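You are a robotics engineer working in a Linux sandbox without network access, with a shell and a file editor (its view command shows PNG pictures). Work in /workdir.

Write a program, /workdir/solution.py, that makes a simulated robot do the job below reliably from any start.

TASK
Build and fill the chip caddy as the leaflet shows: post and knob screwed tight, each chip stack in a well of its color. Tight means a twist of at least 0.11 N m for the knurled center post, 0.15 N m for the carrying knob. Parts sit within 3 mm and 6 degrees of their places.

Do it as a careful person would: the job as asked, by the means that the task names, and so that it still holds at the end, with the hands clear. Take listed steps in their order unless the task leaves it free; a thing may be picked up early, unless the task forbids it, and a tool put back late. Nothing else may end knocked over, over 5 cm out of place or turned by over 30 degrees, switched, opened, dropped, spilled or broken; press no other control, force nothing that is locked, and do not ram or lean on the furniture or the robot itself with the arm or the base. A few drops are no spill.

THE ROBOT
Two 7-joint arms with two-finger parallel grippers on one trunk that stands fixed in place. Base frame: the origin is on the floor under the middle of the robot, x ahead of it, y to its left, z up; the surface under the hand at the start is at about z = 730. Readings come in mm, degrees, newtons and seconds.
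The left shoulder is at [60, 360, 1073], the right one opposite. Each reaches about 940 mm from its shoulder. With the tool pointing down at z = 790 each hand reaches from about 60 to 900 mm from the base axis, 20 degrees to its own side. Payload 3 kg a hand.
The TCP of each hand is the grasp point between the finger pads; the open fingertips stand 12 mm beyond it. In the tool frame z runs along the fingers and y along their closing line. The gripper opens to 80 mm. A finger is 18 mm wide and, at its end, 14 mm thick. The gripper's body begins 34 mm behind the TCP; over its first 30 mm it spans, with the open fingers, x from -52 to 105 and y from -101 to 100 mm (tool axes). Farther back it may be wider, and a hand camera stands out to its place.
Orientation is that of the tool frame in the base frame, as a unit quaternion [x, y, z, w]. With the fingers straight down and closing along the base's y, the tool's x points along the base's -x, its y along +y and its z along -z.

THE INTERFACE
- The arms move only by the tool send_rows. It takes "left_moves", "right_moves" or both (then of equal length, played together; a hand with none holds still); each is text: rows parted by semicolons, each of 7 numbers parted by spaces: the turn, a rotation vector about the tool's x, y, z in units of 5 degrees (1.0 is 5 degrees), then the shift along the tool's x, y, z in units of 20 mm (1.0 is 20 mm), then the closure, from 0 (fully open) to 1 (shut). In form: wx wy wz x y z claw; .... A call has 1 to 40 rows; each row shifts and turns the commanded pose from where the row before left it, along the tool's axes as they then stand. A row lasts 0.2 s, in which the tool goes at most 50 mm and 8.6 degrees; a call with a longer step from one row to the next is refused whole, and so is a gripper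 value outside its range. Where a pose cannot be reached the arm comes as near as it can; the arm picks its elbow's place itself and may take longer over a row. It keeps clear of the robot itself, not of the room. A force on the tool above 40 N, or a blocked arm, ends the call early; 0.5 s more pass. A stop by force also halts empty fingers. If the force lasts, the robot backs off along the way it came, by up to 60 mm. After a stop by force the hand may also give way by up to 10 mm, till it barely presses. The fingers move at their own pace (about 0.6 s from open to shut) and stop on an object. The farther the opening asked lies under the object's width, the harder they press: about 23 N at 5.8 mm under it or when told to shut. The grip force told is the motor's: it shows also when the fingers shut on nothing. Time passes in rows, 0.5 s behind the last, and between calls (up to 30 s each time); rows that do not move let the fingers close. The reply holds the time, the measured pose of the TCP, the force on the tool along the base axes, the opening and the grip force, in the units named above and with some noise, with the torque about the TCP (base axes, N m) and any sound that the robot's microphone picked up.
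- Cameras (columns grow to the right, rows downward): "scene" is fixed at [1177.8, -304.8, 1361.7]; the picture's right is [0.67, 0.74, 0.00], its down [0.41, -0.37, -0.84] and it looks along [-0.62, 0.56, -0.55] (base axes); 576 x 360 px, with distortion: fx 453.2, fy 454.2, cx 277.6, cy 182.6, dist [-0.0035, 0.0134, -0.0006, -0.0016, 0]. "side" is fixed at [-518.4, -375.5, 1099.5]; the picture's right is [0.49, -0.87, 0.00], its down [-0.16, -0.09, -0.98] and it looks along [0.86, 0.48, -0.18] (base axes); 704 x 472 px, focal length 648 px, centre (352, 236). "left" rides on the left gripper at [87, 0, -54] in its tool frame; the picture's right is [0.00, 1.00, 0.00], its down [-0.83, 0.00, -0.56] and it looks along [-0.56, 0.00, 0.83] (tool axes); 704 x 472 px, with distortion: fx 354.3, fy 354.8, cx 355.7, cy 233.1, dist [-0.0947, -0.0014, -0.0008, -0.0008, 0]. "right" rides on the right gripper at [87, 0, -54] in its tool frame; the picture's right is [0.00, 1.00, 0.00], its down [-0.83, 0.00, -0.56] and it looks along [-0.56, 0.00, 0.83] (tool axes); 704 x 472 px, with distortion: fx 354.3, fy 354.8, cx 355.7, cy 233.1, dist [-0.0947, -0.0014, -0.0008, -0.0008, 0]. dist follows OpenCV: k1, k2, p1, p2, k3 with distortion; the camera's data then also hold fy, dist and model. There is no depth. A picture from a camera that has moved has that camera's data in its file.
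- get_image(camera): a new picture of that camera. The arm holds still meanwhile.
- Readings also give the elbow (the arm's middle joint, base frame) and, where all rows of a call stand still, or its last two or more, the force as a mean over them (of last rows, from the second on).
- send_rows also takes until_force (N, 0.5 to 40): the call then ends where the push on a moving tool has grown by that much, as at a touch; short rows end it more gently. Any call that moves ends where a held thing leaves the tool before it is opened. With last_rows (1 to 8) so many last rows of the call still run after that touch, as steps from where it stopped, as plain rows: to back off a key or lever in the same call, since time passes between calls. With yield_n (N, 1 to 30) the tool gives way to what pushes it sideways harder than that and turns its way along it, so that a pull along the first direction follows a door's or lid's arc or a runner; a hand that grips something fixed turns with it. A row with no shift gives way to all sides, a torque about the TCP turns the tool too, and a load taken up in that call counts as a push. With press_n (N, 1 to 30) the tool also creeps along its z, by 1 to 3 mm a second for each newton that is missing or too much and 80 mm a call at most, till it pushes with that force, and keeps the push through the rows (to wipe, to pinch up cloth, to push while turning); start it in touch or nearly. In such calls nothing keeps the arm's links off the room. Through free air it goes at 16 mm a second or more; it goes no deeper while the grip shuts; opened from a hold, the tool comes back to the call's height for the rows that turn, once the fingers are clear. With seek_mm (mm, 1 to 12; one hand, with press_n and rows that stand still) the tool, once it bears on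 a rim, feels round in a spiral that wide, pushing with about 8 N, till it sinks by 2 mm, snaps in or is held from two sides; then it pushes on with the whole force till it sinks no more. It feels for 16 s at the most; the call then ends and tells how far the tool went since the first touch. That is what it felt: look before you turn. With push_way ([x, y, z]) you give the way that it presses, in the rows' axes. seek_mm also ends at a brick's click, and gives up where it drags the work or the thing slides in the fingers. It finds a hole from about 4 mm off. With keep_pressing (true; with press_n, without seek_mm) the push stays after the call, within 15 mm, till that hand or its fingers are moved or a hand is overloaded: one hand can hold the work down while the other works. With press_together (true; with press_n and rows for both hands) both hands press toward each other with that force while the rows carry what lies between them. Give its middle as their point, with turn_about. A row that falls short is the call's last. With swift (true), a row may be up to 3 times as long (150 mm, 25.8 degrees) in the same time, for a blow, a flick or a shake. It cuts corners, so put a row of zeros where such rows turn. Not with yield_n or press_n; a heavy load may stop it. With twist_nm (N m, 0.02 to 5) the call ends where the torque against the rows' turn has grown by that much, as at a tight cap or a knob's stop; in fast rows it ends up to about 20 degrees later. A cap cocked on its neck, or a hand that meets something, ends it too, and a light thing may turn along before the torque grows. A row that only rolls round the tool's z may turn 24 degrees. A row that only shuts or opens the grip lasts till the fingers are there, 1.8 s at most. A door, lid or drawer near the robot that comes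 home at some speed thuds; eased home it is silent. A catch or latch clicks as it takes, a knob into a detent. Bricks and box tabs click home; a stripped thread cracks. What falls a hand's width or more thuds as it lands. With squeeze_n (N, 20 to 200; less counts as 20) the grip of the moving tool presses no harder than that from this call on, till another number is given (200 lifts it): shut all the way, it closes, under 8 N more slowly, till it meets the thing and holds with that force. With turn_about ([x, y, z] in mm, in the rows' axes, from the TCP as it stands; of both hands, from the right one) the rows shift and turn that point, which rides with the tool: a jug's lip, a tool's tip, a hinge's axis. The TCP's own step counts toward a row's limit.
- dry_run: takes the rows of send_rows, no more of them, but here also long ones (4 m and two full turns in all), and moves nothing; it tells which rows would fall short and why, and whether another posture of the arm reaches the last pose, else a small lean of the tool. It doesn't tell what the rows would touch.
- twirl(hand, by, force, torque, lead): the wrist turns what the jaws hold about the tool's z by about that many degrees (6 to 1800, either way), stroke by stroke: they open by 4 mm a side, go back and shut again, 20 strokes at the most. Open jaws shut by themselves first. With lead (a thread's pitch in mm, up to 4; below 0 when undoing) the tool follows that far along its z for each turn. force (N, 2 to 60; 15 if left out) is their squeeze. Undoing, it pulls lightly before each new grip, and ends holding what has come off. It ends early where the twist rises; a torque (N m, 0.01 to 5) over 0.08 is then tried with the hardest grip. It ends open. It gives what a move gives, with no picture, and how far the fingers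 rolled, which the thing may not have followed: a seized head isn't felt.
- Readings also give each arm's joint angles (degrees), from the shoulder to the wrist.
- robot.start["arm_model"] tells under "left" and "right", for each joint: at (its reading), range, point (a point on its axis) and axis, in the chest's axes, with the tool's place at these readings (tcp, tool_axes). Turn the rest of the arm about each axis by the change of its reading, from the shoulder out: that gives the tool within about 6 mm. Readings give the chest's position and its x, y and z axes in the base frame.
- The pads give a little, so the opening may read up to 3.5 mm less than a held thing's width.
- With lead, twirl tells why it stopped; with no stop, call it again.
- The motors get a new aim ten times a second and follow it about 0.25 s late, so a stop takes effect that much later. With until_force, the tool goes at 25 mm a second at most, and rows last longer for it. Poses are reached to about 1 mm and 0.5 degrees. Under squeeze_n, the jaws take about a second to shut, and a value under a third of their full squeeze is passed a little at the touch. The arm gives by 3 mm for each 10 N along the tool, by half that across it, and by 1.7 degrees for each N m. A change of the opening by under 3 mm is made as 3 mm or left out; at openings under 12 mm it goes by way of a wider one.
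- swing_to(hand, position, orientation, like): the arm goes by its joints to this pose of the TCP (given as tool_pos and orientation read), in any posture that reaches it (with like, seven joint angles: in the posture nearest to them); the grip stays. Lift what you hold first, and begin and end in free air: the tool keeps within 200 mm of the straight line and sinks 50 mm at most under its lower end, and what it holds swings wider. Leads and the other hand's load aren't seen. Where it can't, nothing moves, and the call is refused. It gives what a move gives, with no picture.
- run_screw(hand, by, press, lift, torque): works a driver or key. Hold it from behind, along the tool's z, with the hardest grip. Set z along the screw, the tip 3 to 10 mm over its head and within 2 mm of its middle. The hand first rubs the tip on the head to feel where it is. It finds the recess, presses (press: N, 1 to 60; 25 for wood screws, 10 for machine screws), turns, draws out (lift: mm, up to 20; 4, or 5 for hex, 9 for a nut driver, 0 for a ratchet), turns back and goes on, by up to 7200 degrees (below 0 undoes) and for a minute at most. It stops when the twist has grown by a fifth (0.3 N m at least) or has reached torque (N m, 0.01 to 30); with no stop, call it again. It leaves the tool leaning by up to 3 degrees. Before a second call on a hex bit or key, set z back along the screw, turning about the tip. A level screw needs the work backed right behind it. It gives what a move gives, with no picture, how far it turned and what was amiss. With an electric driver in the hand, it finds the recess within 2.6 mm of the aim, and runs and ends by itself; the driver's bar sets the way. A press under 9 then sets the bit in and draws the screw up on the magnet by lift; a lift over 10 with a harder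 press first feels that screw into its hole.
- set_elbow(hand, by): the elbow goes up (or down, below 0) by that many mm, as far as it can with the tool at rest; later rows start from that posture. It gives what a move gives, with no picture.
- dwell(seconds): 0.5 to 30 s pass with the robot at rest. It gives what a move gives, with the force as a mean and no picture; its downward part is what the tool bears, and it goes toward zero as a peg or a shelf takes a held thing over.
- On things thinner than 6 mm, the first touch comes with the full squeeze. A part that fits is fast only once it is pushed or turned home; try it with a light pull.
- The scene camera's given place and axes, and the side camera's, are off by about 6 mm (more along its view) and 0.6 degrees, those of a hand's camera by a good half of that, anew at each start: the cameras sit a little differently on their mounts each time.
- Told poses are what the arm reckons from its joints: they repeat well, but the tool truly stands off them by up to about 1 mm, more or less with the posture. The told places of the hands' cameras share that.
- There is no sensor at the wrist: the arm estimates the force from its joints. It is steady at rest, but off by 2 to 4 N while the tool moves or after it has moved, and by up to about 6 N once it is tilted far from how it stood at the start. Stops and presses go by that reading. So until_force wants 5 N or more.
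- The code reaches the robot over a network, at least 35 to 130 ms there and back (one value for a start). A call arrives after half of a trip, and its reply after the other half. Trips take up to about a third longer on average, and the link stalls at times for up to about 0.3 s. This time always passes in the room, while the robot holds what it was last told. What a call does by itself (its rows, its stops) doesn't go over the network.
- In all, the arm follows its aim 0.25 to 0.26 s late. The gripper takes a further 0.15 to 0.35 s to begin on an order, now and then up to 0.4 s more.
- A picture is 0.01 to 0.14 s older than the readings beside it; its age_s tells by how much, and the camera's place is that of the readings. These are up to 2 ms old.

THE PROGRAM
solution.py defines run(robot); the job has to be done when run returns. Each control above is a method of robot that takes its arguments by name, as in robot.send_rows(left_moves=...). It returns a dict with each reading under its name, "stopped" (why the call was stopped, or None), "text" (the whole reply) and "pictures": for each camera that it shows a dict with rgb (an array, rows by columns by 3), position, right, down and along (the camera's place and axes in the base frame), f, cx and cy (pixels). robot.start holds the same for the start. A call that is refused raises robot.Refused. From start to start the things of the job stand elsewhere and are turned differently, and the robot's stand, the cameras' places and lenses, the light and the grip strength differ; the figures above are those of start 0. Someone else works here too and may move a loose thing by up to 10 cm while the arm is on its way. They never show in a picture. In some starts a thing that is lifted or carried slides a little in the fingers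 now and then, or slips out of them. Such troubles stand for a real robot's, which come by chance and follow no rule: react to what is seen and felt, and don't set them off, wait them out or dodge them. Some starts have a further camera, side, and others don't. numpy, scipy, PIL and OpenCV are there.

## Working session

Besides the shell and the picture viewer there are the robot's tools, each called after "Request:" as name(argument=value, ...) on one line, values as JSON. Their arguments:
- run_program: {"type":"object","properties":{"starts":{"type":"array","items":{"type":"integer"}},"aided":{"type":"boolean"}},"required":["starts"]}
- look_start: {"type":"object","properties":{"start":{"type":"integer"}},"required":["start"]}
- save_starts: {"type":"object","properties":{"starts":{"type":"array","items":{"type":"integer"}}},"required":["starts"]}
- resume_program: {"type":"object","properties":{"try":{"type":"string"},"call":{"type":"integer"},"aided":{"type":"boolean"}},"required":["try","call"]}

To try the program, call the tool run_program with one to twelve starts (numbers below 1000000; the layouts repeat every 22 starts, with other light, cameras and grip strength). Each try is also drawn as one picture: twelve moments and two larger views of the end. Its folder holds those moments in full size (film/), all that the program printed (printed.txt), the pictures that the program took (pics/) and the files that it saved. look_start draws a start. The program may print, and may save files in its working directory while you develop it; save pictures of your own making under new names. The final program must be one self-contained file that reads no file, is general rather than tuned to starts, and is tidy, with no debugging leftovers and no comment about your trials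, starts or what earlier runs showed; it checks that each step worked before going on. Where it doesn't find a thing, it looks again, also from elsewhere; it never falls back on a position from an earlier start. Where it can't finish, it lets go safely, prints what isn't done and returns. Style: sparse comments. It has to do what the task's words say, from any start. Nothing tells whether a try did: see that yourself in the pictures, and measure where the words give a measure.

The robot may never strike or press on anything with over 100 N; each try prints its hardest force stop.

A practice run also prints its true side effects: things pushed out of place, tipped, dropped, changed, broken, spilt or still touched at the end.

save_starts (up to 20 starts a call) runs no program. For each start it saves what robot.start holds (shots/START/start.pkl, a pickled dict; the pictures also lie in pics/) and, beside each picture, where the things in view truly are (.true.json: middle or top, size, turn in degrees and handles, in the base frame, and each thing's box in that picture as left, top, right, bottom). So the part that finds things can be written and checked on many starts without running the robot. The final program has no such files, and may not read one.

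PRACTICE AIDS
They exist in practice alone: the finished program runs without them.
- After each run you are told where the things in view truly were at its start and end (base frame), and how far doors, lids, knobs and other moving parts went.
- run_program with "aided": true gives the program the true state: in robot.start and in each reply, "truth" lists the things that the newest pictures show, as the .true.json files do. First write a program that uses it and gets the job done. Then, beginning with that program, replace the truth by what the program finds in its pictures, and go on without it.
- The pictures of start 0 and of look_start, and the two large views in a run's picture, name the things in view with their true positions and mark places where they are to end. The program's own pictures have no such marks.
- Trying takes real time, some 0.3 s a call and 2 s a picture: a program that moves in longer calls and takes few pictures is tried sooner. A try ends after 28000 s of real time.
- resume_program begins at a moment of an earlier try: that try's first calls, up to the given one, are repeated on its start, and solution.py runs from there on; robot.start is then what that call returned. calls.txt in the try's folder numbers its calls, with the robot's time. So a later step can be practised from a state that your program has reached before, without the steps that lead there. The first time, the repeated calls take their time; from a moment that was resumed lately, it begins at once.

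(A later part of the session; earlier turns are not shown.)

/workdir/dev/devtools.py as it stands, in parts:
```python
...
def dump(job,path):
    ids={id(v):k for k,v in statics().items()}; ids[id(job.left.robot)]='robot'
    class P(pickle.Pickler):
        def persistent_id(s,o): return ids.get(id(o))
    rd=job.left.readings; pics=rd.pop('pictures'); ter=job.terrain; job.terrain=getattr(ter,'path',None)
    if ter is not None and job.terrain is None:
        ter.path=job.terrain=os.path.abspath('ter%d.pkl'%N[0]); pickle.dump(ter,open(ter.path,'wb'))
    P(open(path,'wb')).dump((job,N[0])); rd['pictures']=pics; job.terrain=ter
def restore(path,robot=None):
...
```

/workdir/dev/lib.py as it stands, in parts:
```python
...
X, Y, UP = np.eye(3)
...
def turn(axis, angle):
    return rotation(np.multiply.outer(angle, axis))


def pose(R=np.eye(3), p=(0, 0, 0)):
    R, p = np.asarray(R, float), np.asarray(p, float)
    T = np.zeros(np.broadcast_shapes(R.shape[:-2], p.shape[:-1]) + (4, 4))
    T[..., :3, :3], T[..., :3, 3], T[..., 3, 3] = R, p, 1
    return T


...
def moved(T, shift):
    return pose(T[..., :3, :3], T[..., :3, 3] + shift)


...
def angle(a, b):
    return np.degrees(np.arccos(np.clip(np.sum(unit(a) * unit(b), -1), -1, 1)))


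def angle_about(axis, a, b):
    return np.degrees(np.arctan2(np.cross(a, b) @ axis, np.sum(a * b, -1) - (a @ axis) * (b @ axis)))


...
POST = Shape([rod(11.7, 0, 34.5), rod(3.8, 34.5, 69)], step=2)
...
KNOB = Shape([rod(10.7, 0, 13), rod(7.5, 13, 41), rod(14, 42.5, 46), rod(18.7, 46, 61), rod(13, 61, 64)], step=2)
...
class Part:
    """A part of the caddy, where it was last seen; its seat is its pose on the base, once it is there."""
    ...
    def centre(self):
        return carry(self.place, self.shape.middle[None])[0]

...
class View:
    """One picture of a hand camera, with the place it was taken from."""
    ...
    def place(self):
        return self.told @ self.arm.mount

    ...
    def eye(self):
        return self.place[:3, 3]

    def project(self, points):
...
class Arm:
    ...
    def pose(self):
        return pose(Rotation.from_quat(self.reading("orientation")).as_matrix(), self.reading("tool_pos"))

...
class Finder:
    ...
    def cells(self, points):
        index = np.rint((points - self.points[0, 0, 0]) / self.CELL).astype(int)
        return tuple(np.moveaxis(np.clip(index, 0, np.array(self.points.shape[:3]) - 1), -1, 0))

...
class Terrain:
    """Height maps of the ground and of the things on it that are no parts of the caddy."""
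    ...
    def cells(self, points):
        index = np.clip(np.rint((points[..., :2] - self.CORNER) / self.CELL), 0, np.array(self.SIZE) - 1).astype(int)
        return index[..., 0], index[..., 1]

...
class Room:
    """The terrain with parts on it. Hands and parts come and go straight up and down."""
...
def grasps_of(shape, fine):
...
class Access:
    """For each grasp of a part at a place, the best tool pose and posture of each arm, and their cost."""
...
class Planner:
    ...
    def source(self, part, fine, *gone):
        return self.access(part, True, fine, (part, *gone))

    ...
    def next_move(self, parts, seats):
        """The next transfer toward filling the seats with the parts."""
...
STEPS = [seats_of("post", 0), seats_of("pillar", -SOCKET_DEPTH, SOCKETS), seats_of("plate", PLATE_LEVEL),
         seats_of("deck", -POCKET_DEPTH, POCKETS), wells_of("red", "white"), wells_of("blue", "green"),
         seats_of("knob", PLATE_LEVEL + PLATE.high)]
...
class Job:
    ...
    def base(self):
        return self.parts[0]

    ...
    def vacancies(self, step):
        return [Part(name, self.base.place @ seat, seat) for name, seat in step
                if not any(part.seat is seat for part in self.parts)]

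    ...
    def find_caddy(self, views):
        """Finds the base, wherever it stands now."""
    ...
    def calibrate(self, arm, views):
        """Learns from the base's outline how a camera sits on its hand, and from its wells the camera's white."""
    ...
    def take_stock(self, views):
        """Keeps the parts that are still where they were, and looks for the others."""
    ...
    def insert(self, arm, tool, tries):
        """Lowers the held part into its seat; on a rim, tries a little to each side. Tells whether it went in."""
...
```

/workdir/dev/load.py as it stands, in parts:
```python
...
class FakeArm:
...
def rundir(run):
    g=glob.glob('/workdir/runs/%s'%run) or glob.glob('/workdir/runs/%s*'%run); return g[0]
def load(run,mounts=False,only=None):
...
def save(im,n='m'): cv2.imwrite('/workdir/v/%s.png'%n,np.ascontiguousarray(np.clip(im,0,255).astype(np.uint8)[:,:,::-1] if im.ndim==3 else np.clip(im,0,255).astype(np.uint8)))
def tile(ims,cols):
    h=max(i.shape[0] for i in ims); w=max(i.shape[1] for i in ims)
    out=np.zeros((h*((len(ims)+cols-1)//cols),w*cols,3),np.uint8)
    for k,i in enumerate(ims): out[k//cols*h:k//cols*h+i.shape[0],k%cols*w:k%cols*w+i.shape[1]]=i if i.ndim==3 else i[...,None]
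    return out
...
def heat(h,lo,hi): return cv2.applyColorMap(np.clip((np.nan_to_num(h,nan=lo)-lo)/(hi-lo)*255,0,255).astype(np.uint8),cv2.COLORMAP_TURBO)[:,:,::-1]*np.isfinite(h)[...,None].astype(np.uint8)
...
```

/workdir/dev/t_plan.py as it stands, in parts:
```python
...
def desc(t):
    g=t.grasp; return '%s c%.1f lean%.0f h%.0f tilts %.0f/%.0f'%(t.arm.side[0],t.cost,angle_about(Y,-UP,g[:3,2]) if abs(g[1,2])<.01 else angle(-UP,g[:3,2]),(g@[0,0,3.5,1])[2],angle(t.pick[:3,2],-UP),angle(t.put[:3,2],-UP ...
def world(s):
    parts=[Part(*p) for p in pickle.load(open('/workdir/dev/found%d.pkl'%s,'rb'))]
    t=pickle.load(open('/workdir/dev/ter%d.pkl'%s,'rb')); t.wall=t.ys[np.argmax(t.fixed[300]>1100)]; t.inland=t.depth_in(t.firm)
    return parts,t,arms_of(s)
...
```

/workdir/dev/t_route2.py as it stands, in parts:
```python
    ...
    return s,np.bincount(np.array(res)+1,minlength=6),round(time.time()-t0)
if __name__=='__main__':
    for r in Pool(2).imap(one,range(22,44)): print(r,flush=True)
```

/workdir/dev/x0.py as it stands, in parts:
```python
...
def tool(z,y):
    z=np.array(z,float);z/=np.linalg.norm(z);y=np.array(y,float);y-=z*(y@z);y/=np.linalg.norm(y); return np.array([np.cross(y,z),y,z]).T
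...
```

```bash
cd /workdir && md5sum solution.py && ls runs | tail -8 && cat runs/045_start202/printed.txt && ls runs/045_start202/pics | wc -l && ls runs/045_start202/pics | tail -5 && tail -3 runs/045_start202/calls.txt && df -h /workdir | tail -1 && cat dev/look.py dev/load.py dev/t_watch.py
```

```text
9fbc7e8c29061dbd05df97c89fba7a9d  solution.py
043_start114
044_start114
045_start200
045_start201
045_start202
045_start203
045_start204
045_start205
The post is tight at 0.25 N m.
Setback: the hand met something on its way to the pillar.
Setback: the blue stack slipped out of the hand.
Setback: there is no way to bring the knob to its place.
Setback: the hand met something on its way to the knob.
Setback: there is no way to bring the knob to its place.
Setback: there is no way to bring the knob to its place.
Setback: there is no way to bring the knob to its place.
Not done: knob
514
942_right.png
944_right.json
944_right.png
946_right.json
946_right.png
885 1545.2 s swing_to
886 1545.2 s get_image
887 1565.3 s swing_to
/dev/vda        252G  6.2G   75G   8% /
"""look.py RUN n1 n2 ... : pictures of these calls with the fits made on them"""
from load import *
from lib import *
run=sys.argv[1]; args=sys.argv[2:]; zoom='z' in args; ns=[int(a) for a in args if a!='z']
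vs,_=load(run,mounts=True,only=ns); fits=[json.loads(l) for l in open(rundir(run)+'/fits.jsonl')]
meta={m['n']:m for m in map(json.loads,open(rundir(run)+'/views.jsonl'))}
ims=[]
for v in vs:
    v.arm.mount=np.array(meta[v.n]['mount'])
    fs=[f for f in fits if v.n in f['views'] and len(f['views'])<6]
    it=[(KINDS[f['name']][0],np.array(f['place'])) for f in fs]
    if zoom:
        it.sort(key=lambda x:x[0].size); ims.append(crop(v,*it[0],470,it[1:],mm=it[0][0].size*1.5))
    else: ims.append(overlay(v,it,col=(0,255,255)))
save(tile(ims,min(len(ims),3 if zoom else 2)))
import sys,glob,json,re,os
sys.path.insert(0,'/workdir/dev')
import numpy as np, cv2, lib
np.set_printoptions(suppress=True,precision=2,linewidth=170)
class FakeArm:
    def __init__(s,side): s.side=side; s.mount=np.eye(4)
def rundir(run):
    g=glob.glob('/workdir/runs/%s'%run) or glob.glob('/workdir/runs/%s*'%run); return g[0]
def load(run,mounts=False,only=None):
    d=rundir(run); fs=[f for f in sorted(glob.glob(d+'/pics/*.png'),key=lambda f:int(os.path.basename(f).split('_')[0])) if '/000_' not in f]
    meta=[json.loads(l) for l in open(d+'/views.jsonl')]
    fs=fs[len(fs)-len(meta):]
    arms={s:FakeArm(s) for s in('left','right')}; vs=[]
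    for f,m in zip(fs,meta):
        a=arms[m['side']]; a.opening=m['opening']; a.camera=np.array(m['camera'])
        if mounts: a.mount=np.array(m['mount'])
        if only is not None and m['n'] not in only: continue
        j=json.load(open(f[:-4]+'.json')); j['rgb']=cv2.imread(f)[:,:,::-1]
        v=lib.View(j,a); v.file=f; v.n=m['n']; vs.append(v)
    return vs,arms
def save(im,n='m'): cv2.imwrite('/workdir/v/%s.png'%n,np.ascontiguousarray(np.clip(im,0,255).astype(np.uint8)[:,:,::-1] if im.ndim==3 else np.clip(im,0,255).astype(np.uint8)))
def tile(ims,cols):
    h=max(i.shape[0] for i in ims); w=max(i.shape[1] for i in ims)
    out=np.zeros((h*((len(ims)+cols-1)//cols),w*cols,3),np.uint8)
    for k,i in enumerate(ims): out[k//cols*h:k//cols*h+i.shape[0],k%cols*w:k%cols*w+i.shape[1]]=i if i.ndim==3 else i[...,None]
    return out
def truth(start):
    seen=[]
    for f in glob.glob('/workdir/shots/%d/pics/*.true.json'%(start%22)):
        for t in json.load(open(f))['things']:
            if not any(s['name']==t['name'] and s['centre']==t['centre'] for s in seen): seen.append(t)
    return seen
def heat(h,lo,hi): return cv2.applyColorMap(np.clip((np.nan_to_num(h,nan=lo)-lo)/(hi-lo)*255,0,255).astype(np.uint8),cv2.COLORMAP_TURBO)[:,:,::-1]*np.isfinite(h)[...,None].astype(np.uint8)
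def overlay(v,items,s=1,col=(255,255,0)):
    im=cv2.resize(v.rgb,None,fx=s,fy=s,interpolation=cv2.INTER_CUBIC)
    for shape,T in items:
        P,_=shape.outline(lib.carry(lib.inverse(T),v.eye[None])[0])
        for u in (v.project(lib.carry(T,P))+.5)*s-.5:
            x,y=int(round(u[0])),int(round(u[1]))
            if 0<=x<im.shape[1] and 0<=y<im.shape[0]: im[y,x]=col
    return im
def crop(v,shape,T,size=200,others=(),mm=None):
    c=lib.carry(T,shape.middle[None])[0]; u=v.project(c); r=(mm or shape.size*1.25)*v.focal[0]/np.linalg.norm(c-v.eye)*1.15; s=size/2/r
    M=np.array([[s,0,size/2-u[0]*s],[0,s,size/2-u[1]*s]]); im=cv2.warpAffine(v.rgb,M,(size,size),flags=cv2.INTER_CUBIC)
    for sh,TT,col in [(shape,T,(0,255,255))]+[(a,b,(255,0,255)) for a,b in others]:
        P,_=sh.outline(lib.carry(lib.inverse(TT),v.eye[None])[0])
        for q in v.project(lib.carry(TT,P))*s+M[:,2]:
            x,y=int(round(q[0])),int(round(q[1]))
            if 0<=x<size and 0<=y<size: im[y,x]=col
    return im
STARTS=tuple(range(22,44))
import pickle
def survey(s):
    vs,arms=load('01[23]_start%d'%s); T,arms['left'].mount,arms['right'].mount=pickle.load(open('/workdir/dev/calib.pkl','rb'))[s]
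    for v in vs: v.mask_fingers()
    for a in arms.values(): a.white=lib.white_of([v for v in vs if v.arm is a],T)
    return vs,arms,T

COL=dict(brass=(255,200,0),wood=(130,70,20),black=(90,90,90),purple=(200,0,255),red=(255,0,0),green=(0,255,0),blue=(0,80,255),white=(255,255,255),mat=(60,50,20),table=(0,50,60))
def classes(v): return np.clip(sum(m[...,None]*np.array(COL[k]) for k,m in v.materials.items()),0,255).astype(np.uint8)
"""t_watch.py RUN x y z lo hi [mm]: crops round a point in all pictures that show it"""
from load import *
from lib import *
run=sys.argv[1]; P=np.array(list(map(float,sys.argv[2:5]))); lo,hi=map(int,sys.argv[5:7]); mm=float(sys.argv[7]) if len(sys.argv)>7 else 90
meta={m['n']:m for m in map(json.loads,open(rundir(run)+'/views.jsonl'))}
ims=[]
for n in sorted(meta):
    if not lo<=n<=hi: continue
    (v,),_=load(run,mounts=True,only=[n])
    v.arm.mount=np.array(meta[n]['mount'])
    px=v.project(P[None])[0]; q=(P-v.eye)@v.place[:3,:3]
    if q[2]<0 or not(10<px[0]<694 and 10<px[1]<462): continue
    r=int(mm*354/q[2]); im=cv2.copyMakeBorder(v.rgb,r,r,r,r,cv2.BORDER_CONSTANT)[int(px[1]):int(px[1])+2*r,int(px[0]):int(px[0])+2*r]
    im=cv2.resize(im,(200,200),interpolation=cv2.INTER_CUBIC); cv2.putText(im,str(n),(3,15),0,0.55,(255,255,0),2); ims.append(im)
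print(len(ims)); save(tile(ims,7))
```

View /workdir/runs/045_start202/film.png

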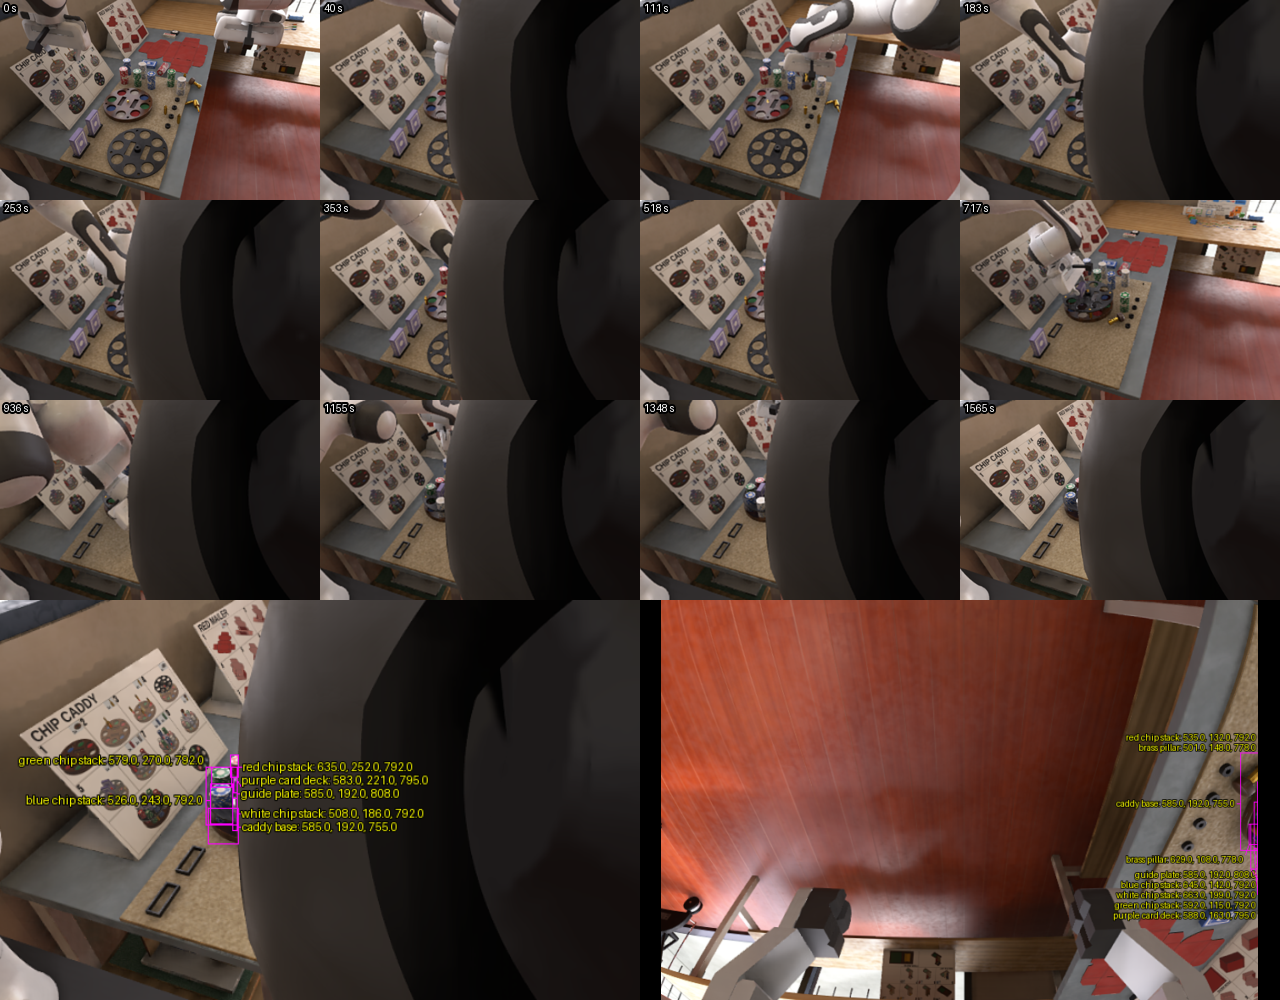

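```bash
cd /workdir/dev && cat > t_watch2.py <<'EOF'
"""t_watch2.py RUN x y z lo hi [mm] [every] [size]: crops round a point, from a run without dev logs"""
from load import *
from lib import *
def pics(run):
    for f in sorted(glob.glob(rundir(run)+'/pics/*.json'),key=lambda f:int(os.path.basename(f).split('_')[0])):
        n,side=os.path.basename(f)[:-5].split('_')[:2]
        if side in('left','right') and int(n): yield int(n),side,f
def view(side,f):
    a=FakeArm(side); a.opening=80; a.camera=pose(np.array([[0,1,0],[-.83,0,-.56],[-.56,0,.83]]).T,(87,0,-54))
    j=json.load(open(f)); j['rgb']=cv2.imread(f[:-5]+'.png')[:,:,::-1]; return View(j,a)
if __name__=='__main__':
    run=sys.argv[1]; P=np.array(list(map(float,sys.argv[2:5]))); lo,hi=map(int,sys.argv[5:7]); mm=float(sys.argv[7]) if len(sys.argv)>7 else 90
    ims=[]; S=int(sys.argv[9]) if len(sys.argv)>9 else 200
    for n,side,f in pics(run):
        if not lo<=n<=hi: continue
        v=view(side,f); px=v.project(P[None])[0]; q=(P-v.eye)@v.place[:3,:3]
        if q[2]<0 or not(10<px[0]<694 and 10<px[1]<462): continue
        r=int(mm*354/q[2]); im=cv2.copyMakeBorder(v.rgb,r,r,r,r,cv2.BORDER_CONSTANT)[int(px[1]):int(px[1])+2*r,int(px[0]):int(px[0])+2*r]
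        im=cv2.resize(im,(S,S),interpolation=cv2.INTER_CUBIC); cv2.putText(im,str(n)+side[0],(3,15),0,0.55,(255,255,0),2); ims.append(im)
    ims=ims[::int(sys.argv[8]) if len(sys.argv)>8 else 1]
    print(len(ims)); save(tile(ims,1400//S))
EOF
python3 t_watch2.py 045_start202 610 50 755 50 950 90 5; python3 - <<'EOF'
from t_watch2 import *
for n,side,f in pics('045_start202'):
    if n>600:
        v=view(side,f); print(n,side[0],v.tool[:3,3].round().astype(int),round(angle(v.tool[:3,2],-UP)),end=' | ')
EOF
```

```text
39
601 l [579 270 898] 1 | 603 l [748 142 887] 0 | 608 l [749 142 851] 0 | 612 l [647 143 902] 0 | 628 l [646 142 899] 1 | 630 l [830 304 887] 0 | 639 l [ 359  318 1054] 16 | 641 l [ 359  188 1054] 16 | 643 l [ 359   58 1054] 16 | 645 l [ 529  -32 1054] 16 | 647 l [ 530   88 1054] 16 | 649 l [ 530  208 1055] 16 | 651 l [ 529  328 1054] 16 | 653 l [ 689  318 1054] 16 | 655 l [ 690  198 1054] 16 | 657 l [ 690   78 1054] 16 | 659 l [ 809  118 1031] 28 | 662 l [ 809  228 1031] 28 | 664 l [ 808  339 1031] 28 | 666 l [586 165 948] 30 | 668 l [628 193 944] 34 | 670 l [522 193 933] 1 | 672 l [569 126 934] 1 | 675 r [572 136 944] 24 | 677 r [521 147 934] 15 | 679 r [570 110 940] 4 | 681 r [ 552 -125 1001] 21 | 683 r [ 713 -125 1000] 21 | 685 r [ 798 -126  985] 30 | 687 r [797 -15 984] 30 | 691 l [829 304 887] 0 | 696 l [828 304 851] 0 | 700 l [525 243 903] 0 | 707 l [525 242 899] 1 | 709 l [746 214 887] 0 | 714 l [746 213 851] 1 | 718 l [593 114 902] 0 | 735 l [592 115 899] 1 | 738 l [ 375  330 1061] 19 | 740 l [ 375  200 1061] 19 | 742 l [ 376   70 1061] 19 | 744 l [ 545  -20 1061] 19 | 746 l [ 545  100 1061] 19 | 748 l [ 546  220 1061] 19 | 750 l [ 545  341 1061] 18 | 752 l [ 705  330 1060] 19 | 754 l [ 706  209 1060] 19 | 756 l [ 706   90 1061] 19 | 758 l [ 825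  130 1043] 25 | 760 l [ 826  239 1044] 25 | 762 l [ 825  350 1044] 25 | 764 l [586 165 947] 30 | 766 l [627 194 944] 34 | 768 l [522 193 932] 1 | 770 l [569 127 933] 1 | 774 r [571 136 943] 24 | 776 r [521 148 933] 15 | 778 r [568 109 938] 4 | 780 r [ 568 -112 1006] 21 | 782 r [ 728 -112 1006] 21 | 784 r [ 813 -115  997] 26 | 786 r [813  -5 997] 26 | 790 l [535  31 837] 34 | 798 l [ 397  307 1034] 22 | 800 l [ 397  176 1034] 22 | 802 l [ 397   46 1033] 22 | 804 l [ 567  -43 1033] 22 | 806 l [ 567   77 1033] 22 | 808 l [ 567  197 1034] 22 | 810 l [ 567  316 1033] 22 | 812 l [ 727  307 1033] 22 | 815 l [ 726  185 1033] 22 | 817 l [ 843  106 1023] 21 | 819 l [ 844  217 1024] 21 | 821 l [ 843  327 1023] 21 | 823 l [586 164 947] 30 | 825 l [627 193 944] 34 | 827 l [522 193 932] 1 | 829 l [569 126 934] 1 | 832 r [571 136 943] 24 | 834 r [521 147 934] 15 | 836 r [569 109 938] 4 | 838 r [ 588 -132  979] 27 | 840 r [ 749 -132  979] 27 | 842 r [ 831 -137  978] 25 | 844 r [831 -28 978] 25 | 847 l [ 360  318 1054] 16 | 849 l [ 360  188 1054] 16 | 851 l [ 359   57 1054] 16 | 853 l [ 529  -32 1054] 16 | 855 l [ 530   88 1054] 16 | 857 l [ 530  208 1055] 16 | 860 l [ 529  329 1055] 16 | 862 l [ 690  318 1054] 16 | 864 l [ 689  198 1054] 16 | 866 l [ 689   78 1055] 16 | 868 l [ 809  118 1031] 28 | 870 l [ 809  228 1032] 28 | 872 l [ 809  337 1032] 28 | 874 l [586 164 947] 30 | 876 l [627 193 944] 34 | 878 l [521 193 932] 1 | 880 l [569 126 934] 1 | 883 r [571 136 943] 24 | 885 r [521 147 933] 15 | 887 r [568 110 938] 4 | 889 r [ 552 -125 1001] 21 | 891 r [ 712 -125 1000] 21 | 893 r [ 797 -125  984] 30 | 895 r [798 -16 984] 30 | 898 l [ 375  330 1060] 19 | 900 l [ 375  199 1061] 18 | 902 l [ 375   70 1061] 18 | 904 l [ 545  -20 1061] 19 | 906 l [ 545  100 1061] 19 | 909 l [ 545  220 1060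] 19 | 911 l [ 545  340 1060] 19 | 913 l [ 705  330 1061] 19 | 915 l [ 706  210 1061] 18 | 917 l [ 705   89 1061] 19 | 919 l [ 825  130 1044] 25 | 921 l [ 825  239 1044] 25 | 923 l [ 825  349 1044] 25 | 925 l [586 163 947] 30 | 927 l [628 192 944] 34 | 929 l [521 192 932] 1 | 931 l [568 126 933] 1 | 934 r [572 135 943] 24 | 936 r [520 147 933] 15 | 938 r [568 109 938] 4 | 940 r [ 567 -112 1006] 21 | 942 r [ 727 -112 1006] 21 | 944 r [ 813 -115  996] 26 | 946 r [813  -5 997] 26 | 
```

View /workdir/v/m.png

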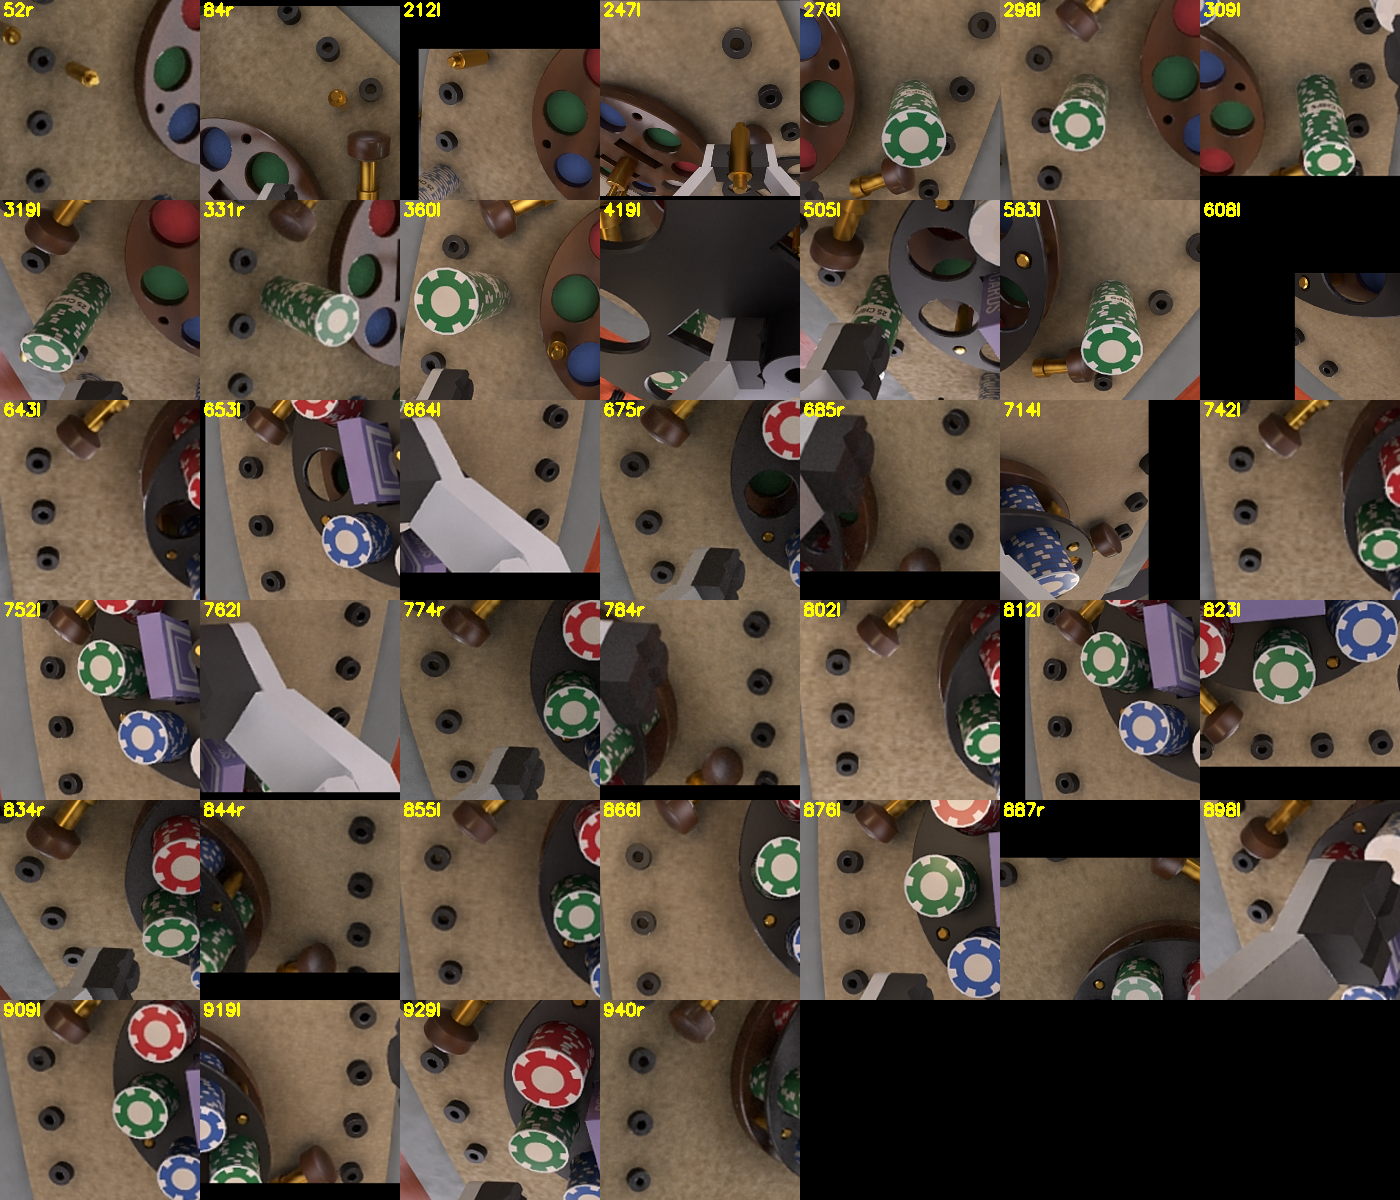

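```bash
cd /workdir/dev && cat > t_state.py <<'EOF'
"""State of a run without dev logs, rebuilt from its first survey and a later one."""
from t_watch2 import *
import devtools as D, t_plan
class Rob: pass
def rebuild(run,lo,hi,steps):
    s=int(re.search(r'start(\d+)',run).group(1)); r=Rob(); r.start=pickle.load(open('/workdir/shots/%d/start.pkl'%(s%22),'rb'))
    job=Job(r); arm={'left':job.left,'right':job.right}
    def views(a,b):
        out=[]
        for n,side,f in pics(run):
            if a<=n<=b:
                j=json.load(open(f)); j['rgb']=cv2.imread(f[:-5]+'.png')[:,:,::-1]; out.append(View(j,arm[side]))
        return out
    first=[x for x in pics(run)][:24]; v0=views(1,first[-1][0]); L=[v for v in v0 if v.arm is job.left]; R=[v for v in v0 if v.arm is job.right]
    job.find_caddy(L[:13]); job.calibrate(job.left,L); job.calibrate(job.right,R)
    for step in STEPS[:steps]: job.parts+=job.vacancies(step)
    job.tight=[p for p in job.parts if p.shape is POST]
    vs=views(lo,hi); job.find_caddy(vs); job.take_stock(vs); job.terrain=Terrain(vs,job.ground,job.parts)
    return job
if __name__=='__main__':
    job=rebuild(sys.argv[1],*map(int,sys.argv[2:5])); os.chdir('/tmp'); D.dump(job,'/tmp/state.pkl')
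    for p in job.parts:
        if p.seat is None or p is job.base: print(p.name,p.centre,p.place[:3,2],p.tilt,p.quality)
    print(sum(p.seat is not None for p in job.parts))
EOF
export OMP_NUM_THREADS=1; time python3 t_state.py 045_start202 738 786 6 && cat > /tmp/q.py <<'EOF'
import sys; sys.path.insert(0,'/workdir/dev')
from load import *
from lib import *
import devtools as D, t_plan
job=D.restore('/tmp/state.pkl'); P=job.planner; k=[p for p in job.parts if p.shape is KNOB][0]
src=P.source(k,True); print(np.sort(src.costs)[:10])
for i in np.argsort(src.costs)[:6]:
    g=src.grasps.poses[i]; print(angle_about(Y,-UP,g[:3,2]).round(),(g@[0,0,3.5,1])[:3].round(),src.costs[i].round(1),src.grasps.costs[i].round(1))
room=Room(job.terrain,job.parts); h=room.widened[2]; a,b=job.terrain.cells(np.array([[380,-120,0],[800,340,0]]))
im=np.concatenate([heat(h[a[0]:a[1],b[0]:b[1]],725,850),heat(job.terrain.litter[a[0]:a[1],b[0]:b[1]],0,15)],1); save(cv2.resize(im,None,fx=3,fy=3,interpolation=0))
try:
    t=P.next_move([k],job.vacancies(STEPS[-1])); print(t_plan.desc(t),t.target.centre)
except Trouble as e: print(e)
EOF
python3 /tmp/q.py
```

```text
base [584.9 193.  755.3] [0. 0. 1.] 0.005255736188995476 0.0
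knob [523.5  48.9 754.7] [ 0.7 -0.7  0.2] 79.57995324563021 0.7026137963427403
17
[28.  28.3 28.4  inf  inf  inf  inf  inf  inf  inf]
-52.0 [-7.  0. 54.] 28.0 7.1
-38.0 [-7.  0. 54.] 28.3 7.1
52.0 [ 7.  0. 54.] 28.4 7.1
-115.0 [-6.  0. 27.] inf 5.6
-115.0 [-6.  0. 27.] inf 9.6
-115.0 [ 0.  0. 51.] inf 0.1
l c29.8 lean-38 h54 tilts 45/38 [584.9 193.  851.6]
real	0m19.356s
user	0m19.393s
sys	0m0.628s
```

View /workdir/v/m.png

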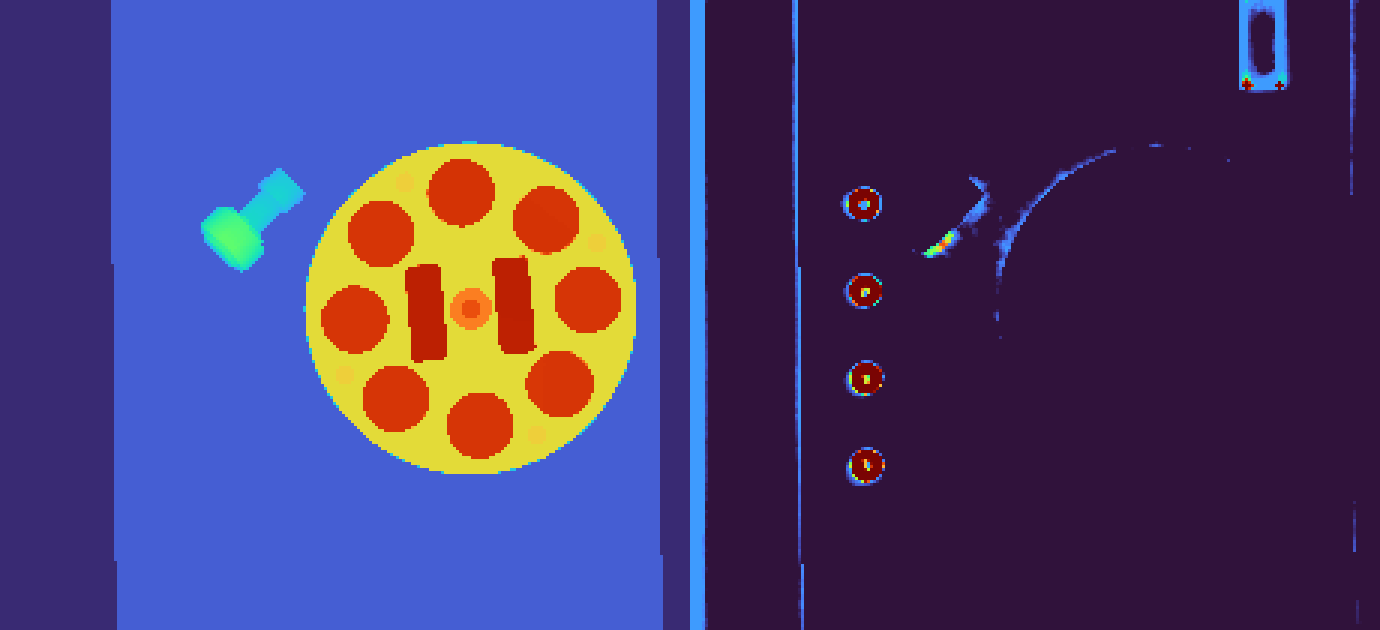

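```bash
cd /workdir/dev && cat > t_near.py <<'EOF'
from t_plan import *
from multiprocessing import Pool
def one(a):
    name,upto=a
    parts,ter,arms=world(32); T=parts[0].place; base=parts[0]; base.seat=np.eye(4)
    seated=[base]+[Part(n,T@l,l) for st in STEPS[:upto] for n,l in st]; room=Room(ter,seated); rng=np.random.default_rng(1); out={}
    for d in (135,150,170,190,215,240):
        cs=[]
        while len(cs)<30:
            az=rng.uniform(150,390); p=Part(name,pose(turn(UP,rng.uniform(0,360))@turn(X,80 if name=='knob' else 90)))
            spot=T[:3,3]+d*np.array([np.cos(np.radians(az)),np.sin(np.radians(az)),0]); spot[2]=ter.level[ter.cells(spot)]
            p.place=moved(p.place,spot-(*p.centre[:2],p.lowest))
            if np.hypot(*(p.body-T[:3,3])[:,:2].T).min()<108 or ter.room[ter.cells(p.body)].min()<1: 
                if rng.random()<0.002: break
                continue
            cs.append(Access(p,room,arms,True,grasps_of(p.shape,True)).cost)
        cs=np.array(cs); out[d]='%d/%d/%d'%((cs>14).sum(),np.isinf(cs).sum(),len(cs))
    return a,out
for r in Pool(2).imap(one,[('knob',6),('knob',3),('knob',2),('red stack',6),('red stack',4),('deck',3)]): print(r,flush=True)
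EOF
export OMP_NUM_THREADS=1; time timeout 560 python3 t_near.py; cd ..; cat runs/0[2-4]*/printed.txt | grep Setback | sed -E 's/(red|white|blue|green) //' | sort | uniq -c | sort -rn; grep -l "no way to bring" runs/0[2-4]*/printed.txt
```

```text
(('knob', 6), {135: '29/29/30', 150: '9/8/30', 170: '3/3/30', 190: '0/0/30', 215: '0/0/30', 240: '0/0/30'})
(('knob', 3), {135: '25/25/30', 150: '1/0/30', 170: '0/0/30', 190: '0/0/30', 215: '0/0/30', 240: '0/0/30'})
(('knob', 2), {135: '1/0/30', 150: '0/0/30', 170: '0/0/30', 190: '0/0/30', 215: '0/0/30', 240: '0/0/30'})
(('red stack', 6), {135: '30/30/30', 150: '10/9/30', 170: '3/3/30', 190: '0/0/26', 215: '0/0/30', 240: '0/0/30'})
(('red stack', 4), {135: '25/25/30', 150: '0/0/30', 170: '0/0/30', 190: '0/0/26', 215: '0/0/30', 240: '0/0/30'})
(('deck', 3), {135: '0/0/0', 150: '30/30/30', 170: '9/9/30', 190: '3/3/30', 215: '0/0/30', 240: '0/0/30'})
     12 Setback: the stack slipped out of the hand.
     10 Setback: the knob was not found.
      7 Setback: there is no clear way for the left hand.
      5 Setback: there is no way to bring the knob to its place.
      5 Setback: the fingers did not get hold of the post.
      4 Setback: the post slipped out of the hand.
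      4 Setback: the left hand did not get where it was sent.
      4 Setback: the knob slipped out of the hand.
      3 Setback: there is no clear way for the right hand.
      3 Setback: the post did not stay where it was put.
      3 Setback: the plate slipped out of the hand.
      3 Setback: the pillar slipped out of the hand.
      3 Setback: the hand met something on its way to the knob.
      2 Setback: the post did not get tight.
      2 Setback: the plate is no longer where it was.
      2 Setback: the pillar is no longer where it was.
      2 Setback: the knob did not get tight.
      2 Setback: the deck slipped out of the hand.
      2 Setback: the caddy is no longer where it was.
      2 Setback: the base was not found.
      1 Setback: the stack is no longer where it was.
      1 Setback: the stack did not stay where it was put.
      1 Setback: the post did not go into its place.
      1 Setback: the plate was not found.
      1 Setback: the plate did not stay where it was put.
      1 Setback: the pillar did not stay where it was put.
      1 Setback: the pillar did not go into its place.
      1 Setback: the knob is no longer where it was.
      1 Setback: the hand met something on its way to the pillar.
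      1 Setback: the fingers did not get hold of the stack.
runs/029_start47/printed.txt
runs/045_start202/printed.txt
real	2m26.272s
user	3m47.998s
sys	0m37.993s
```

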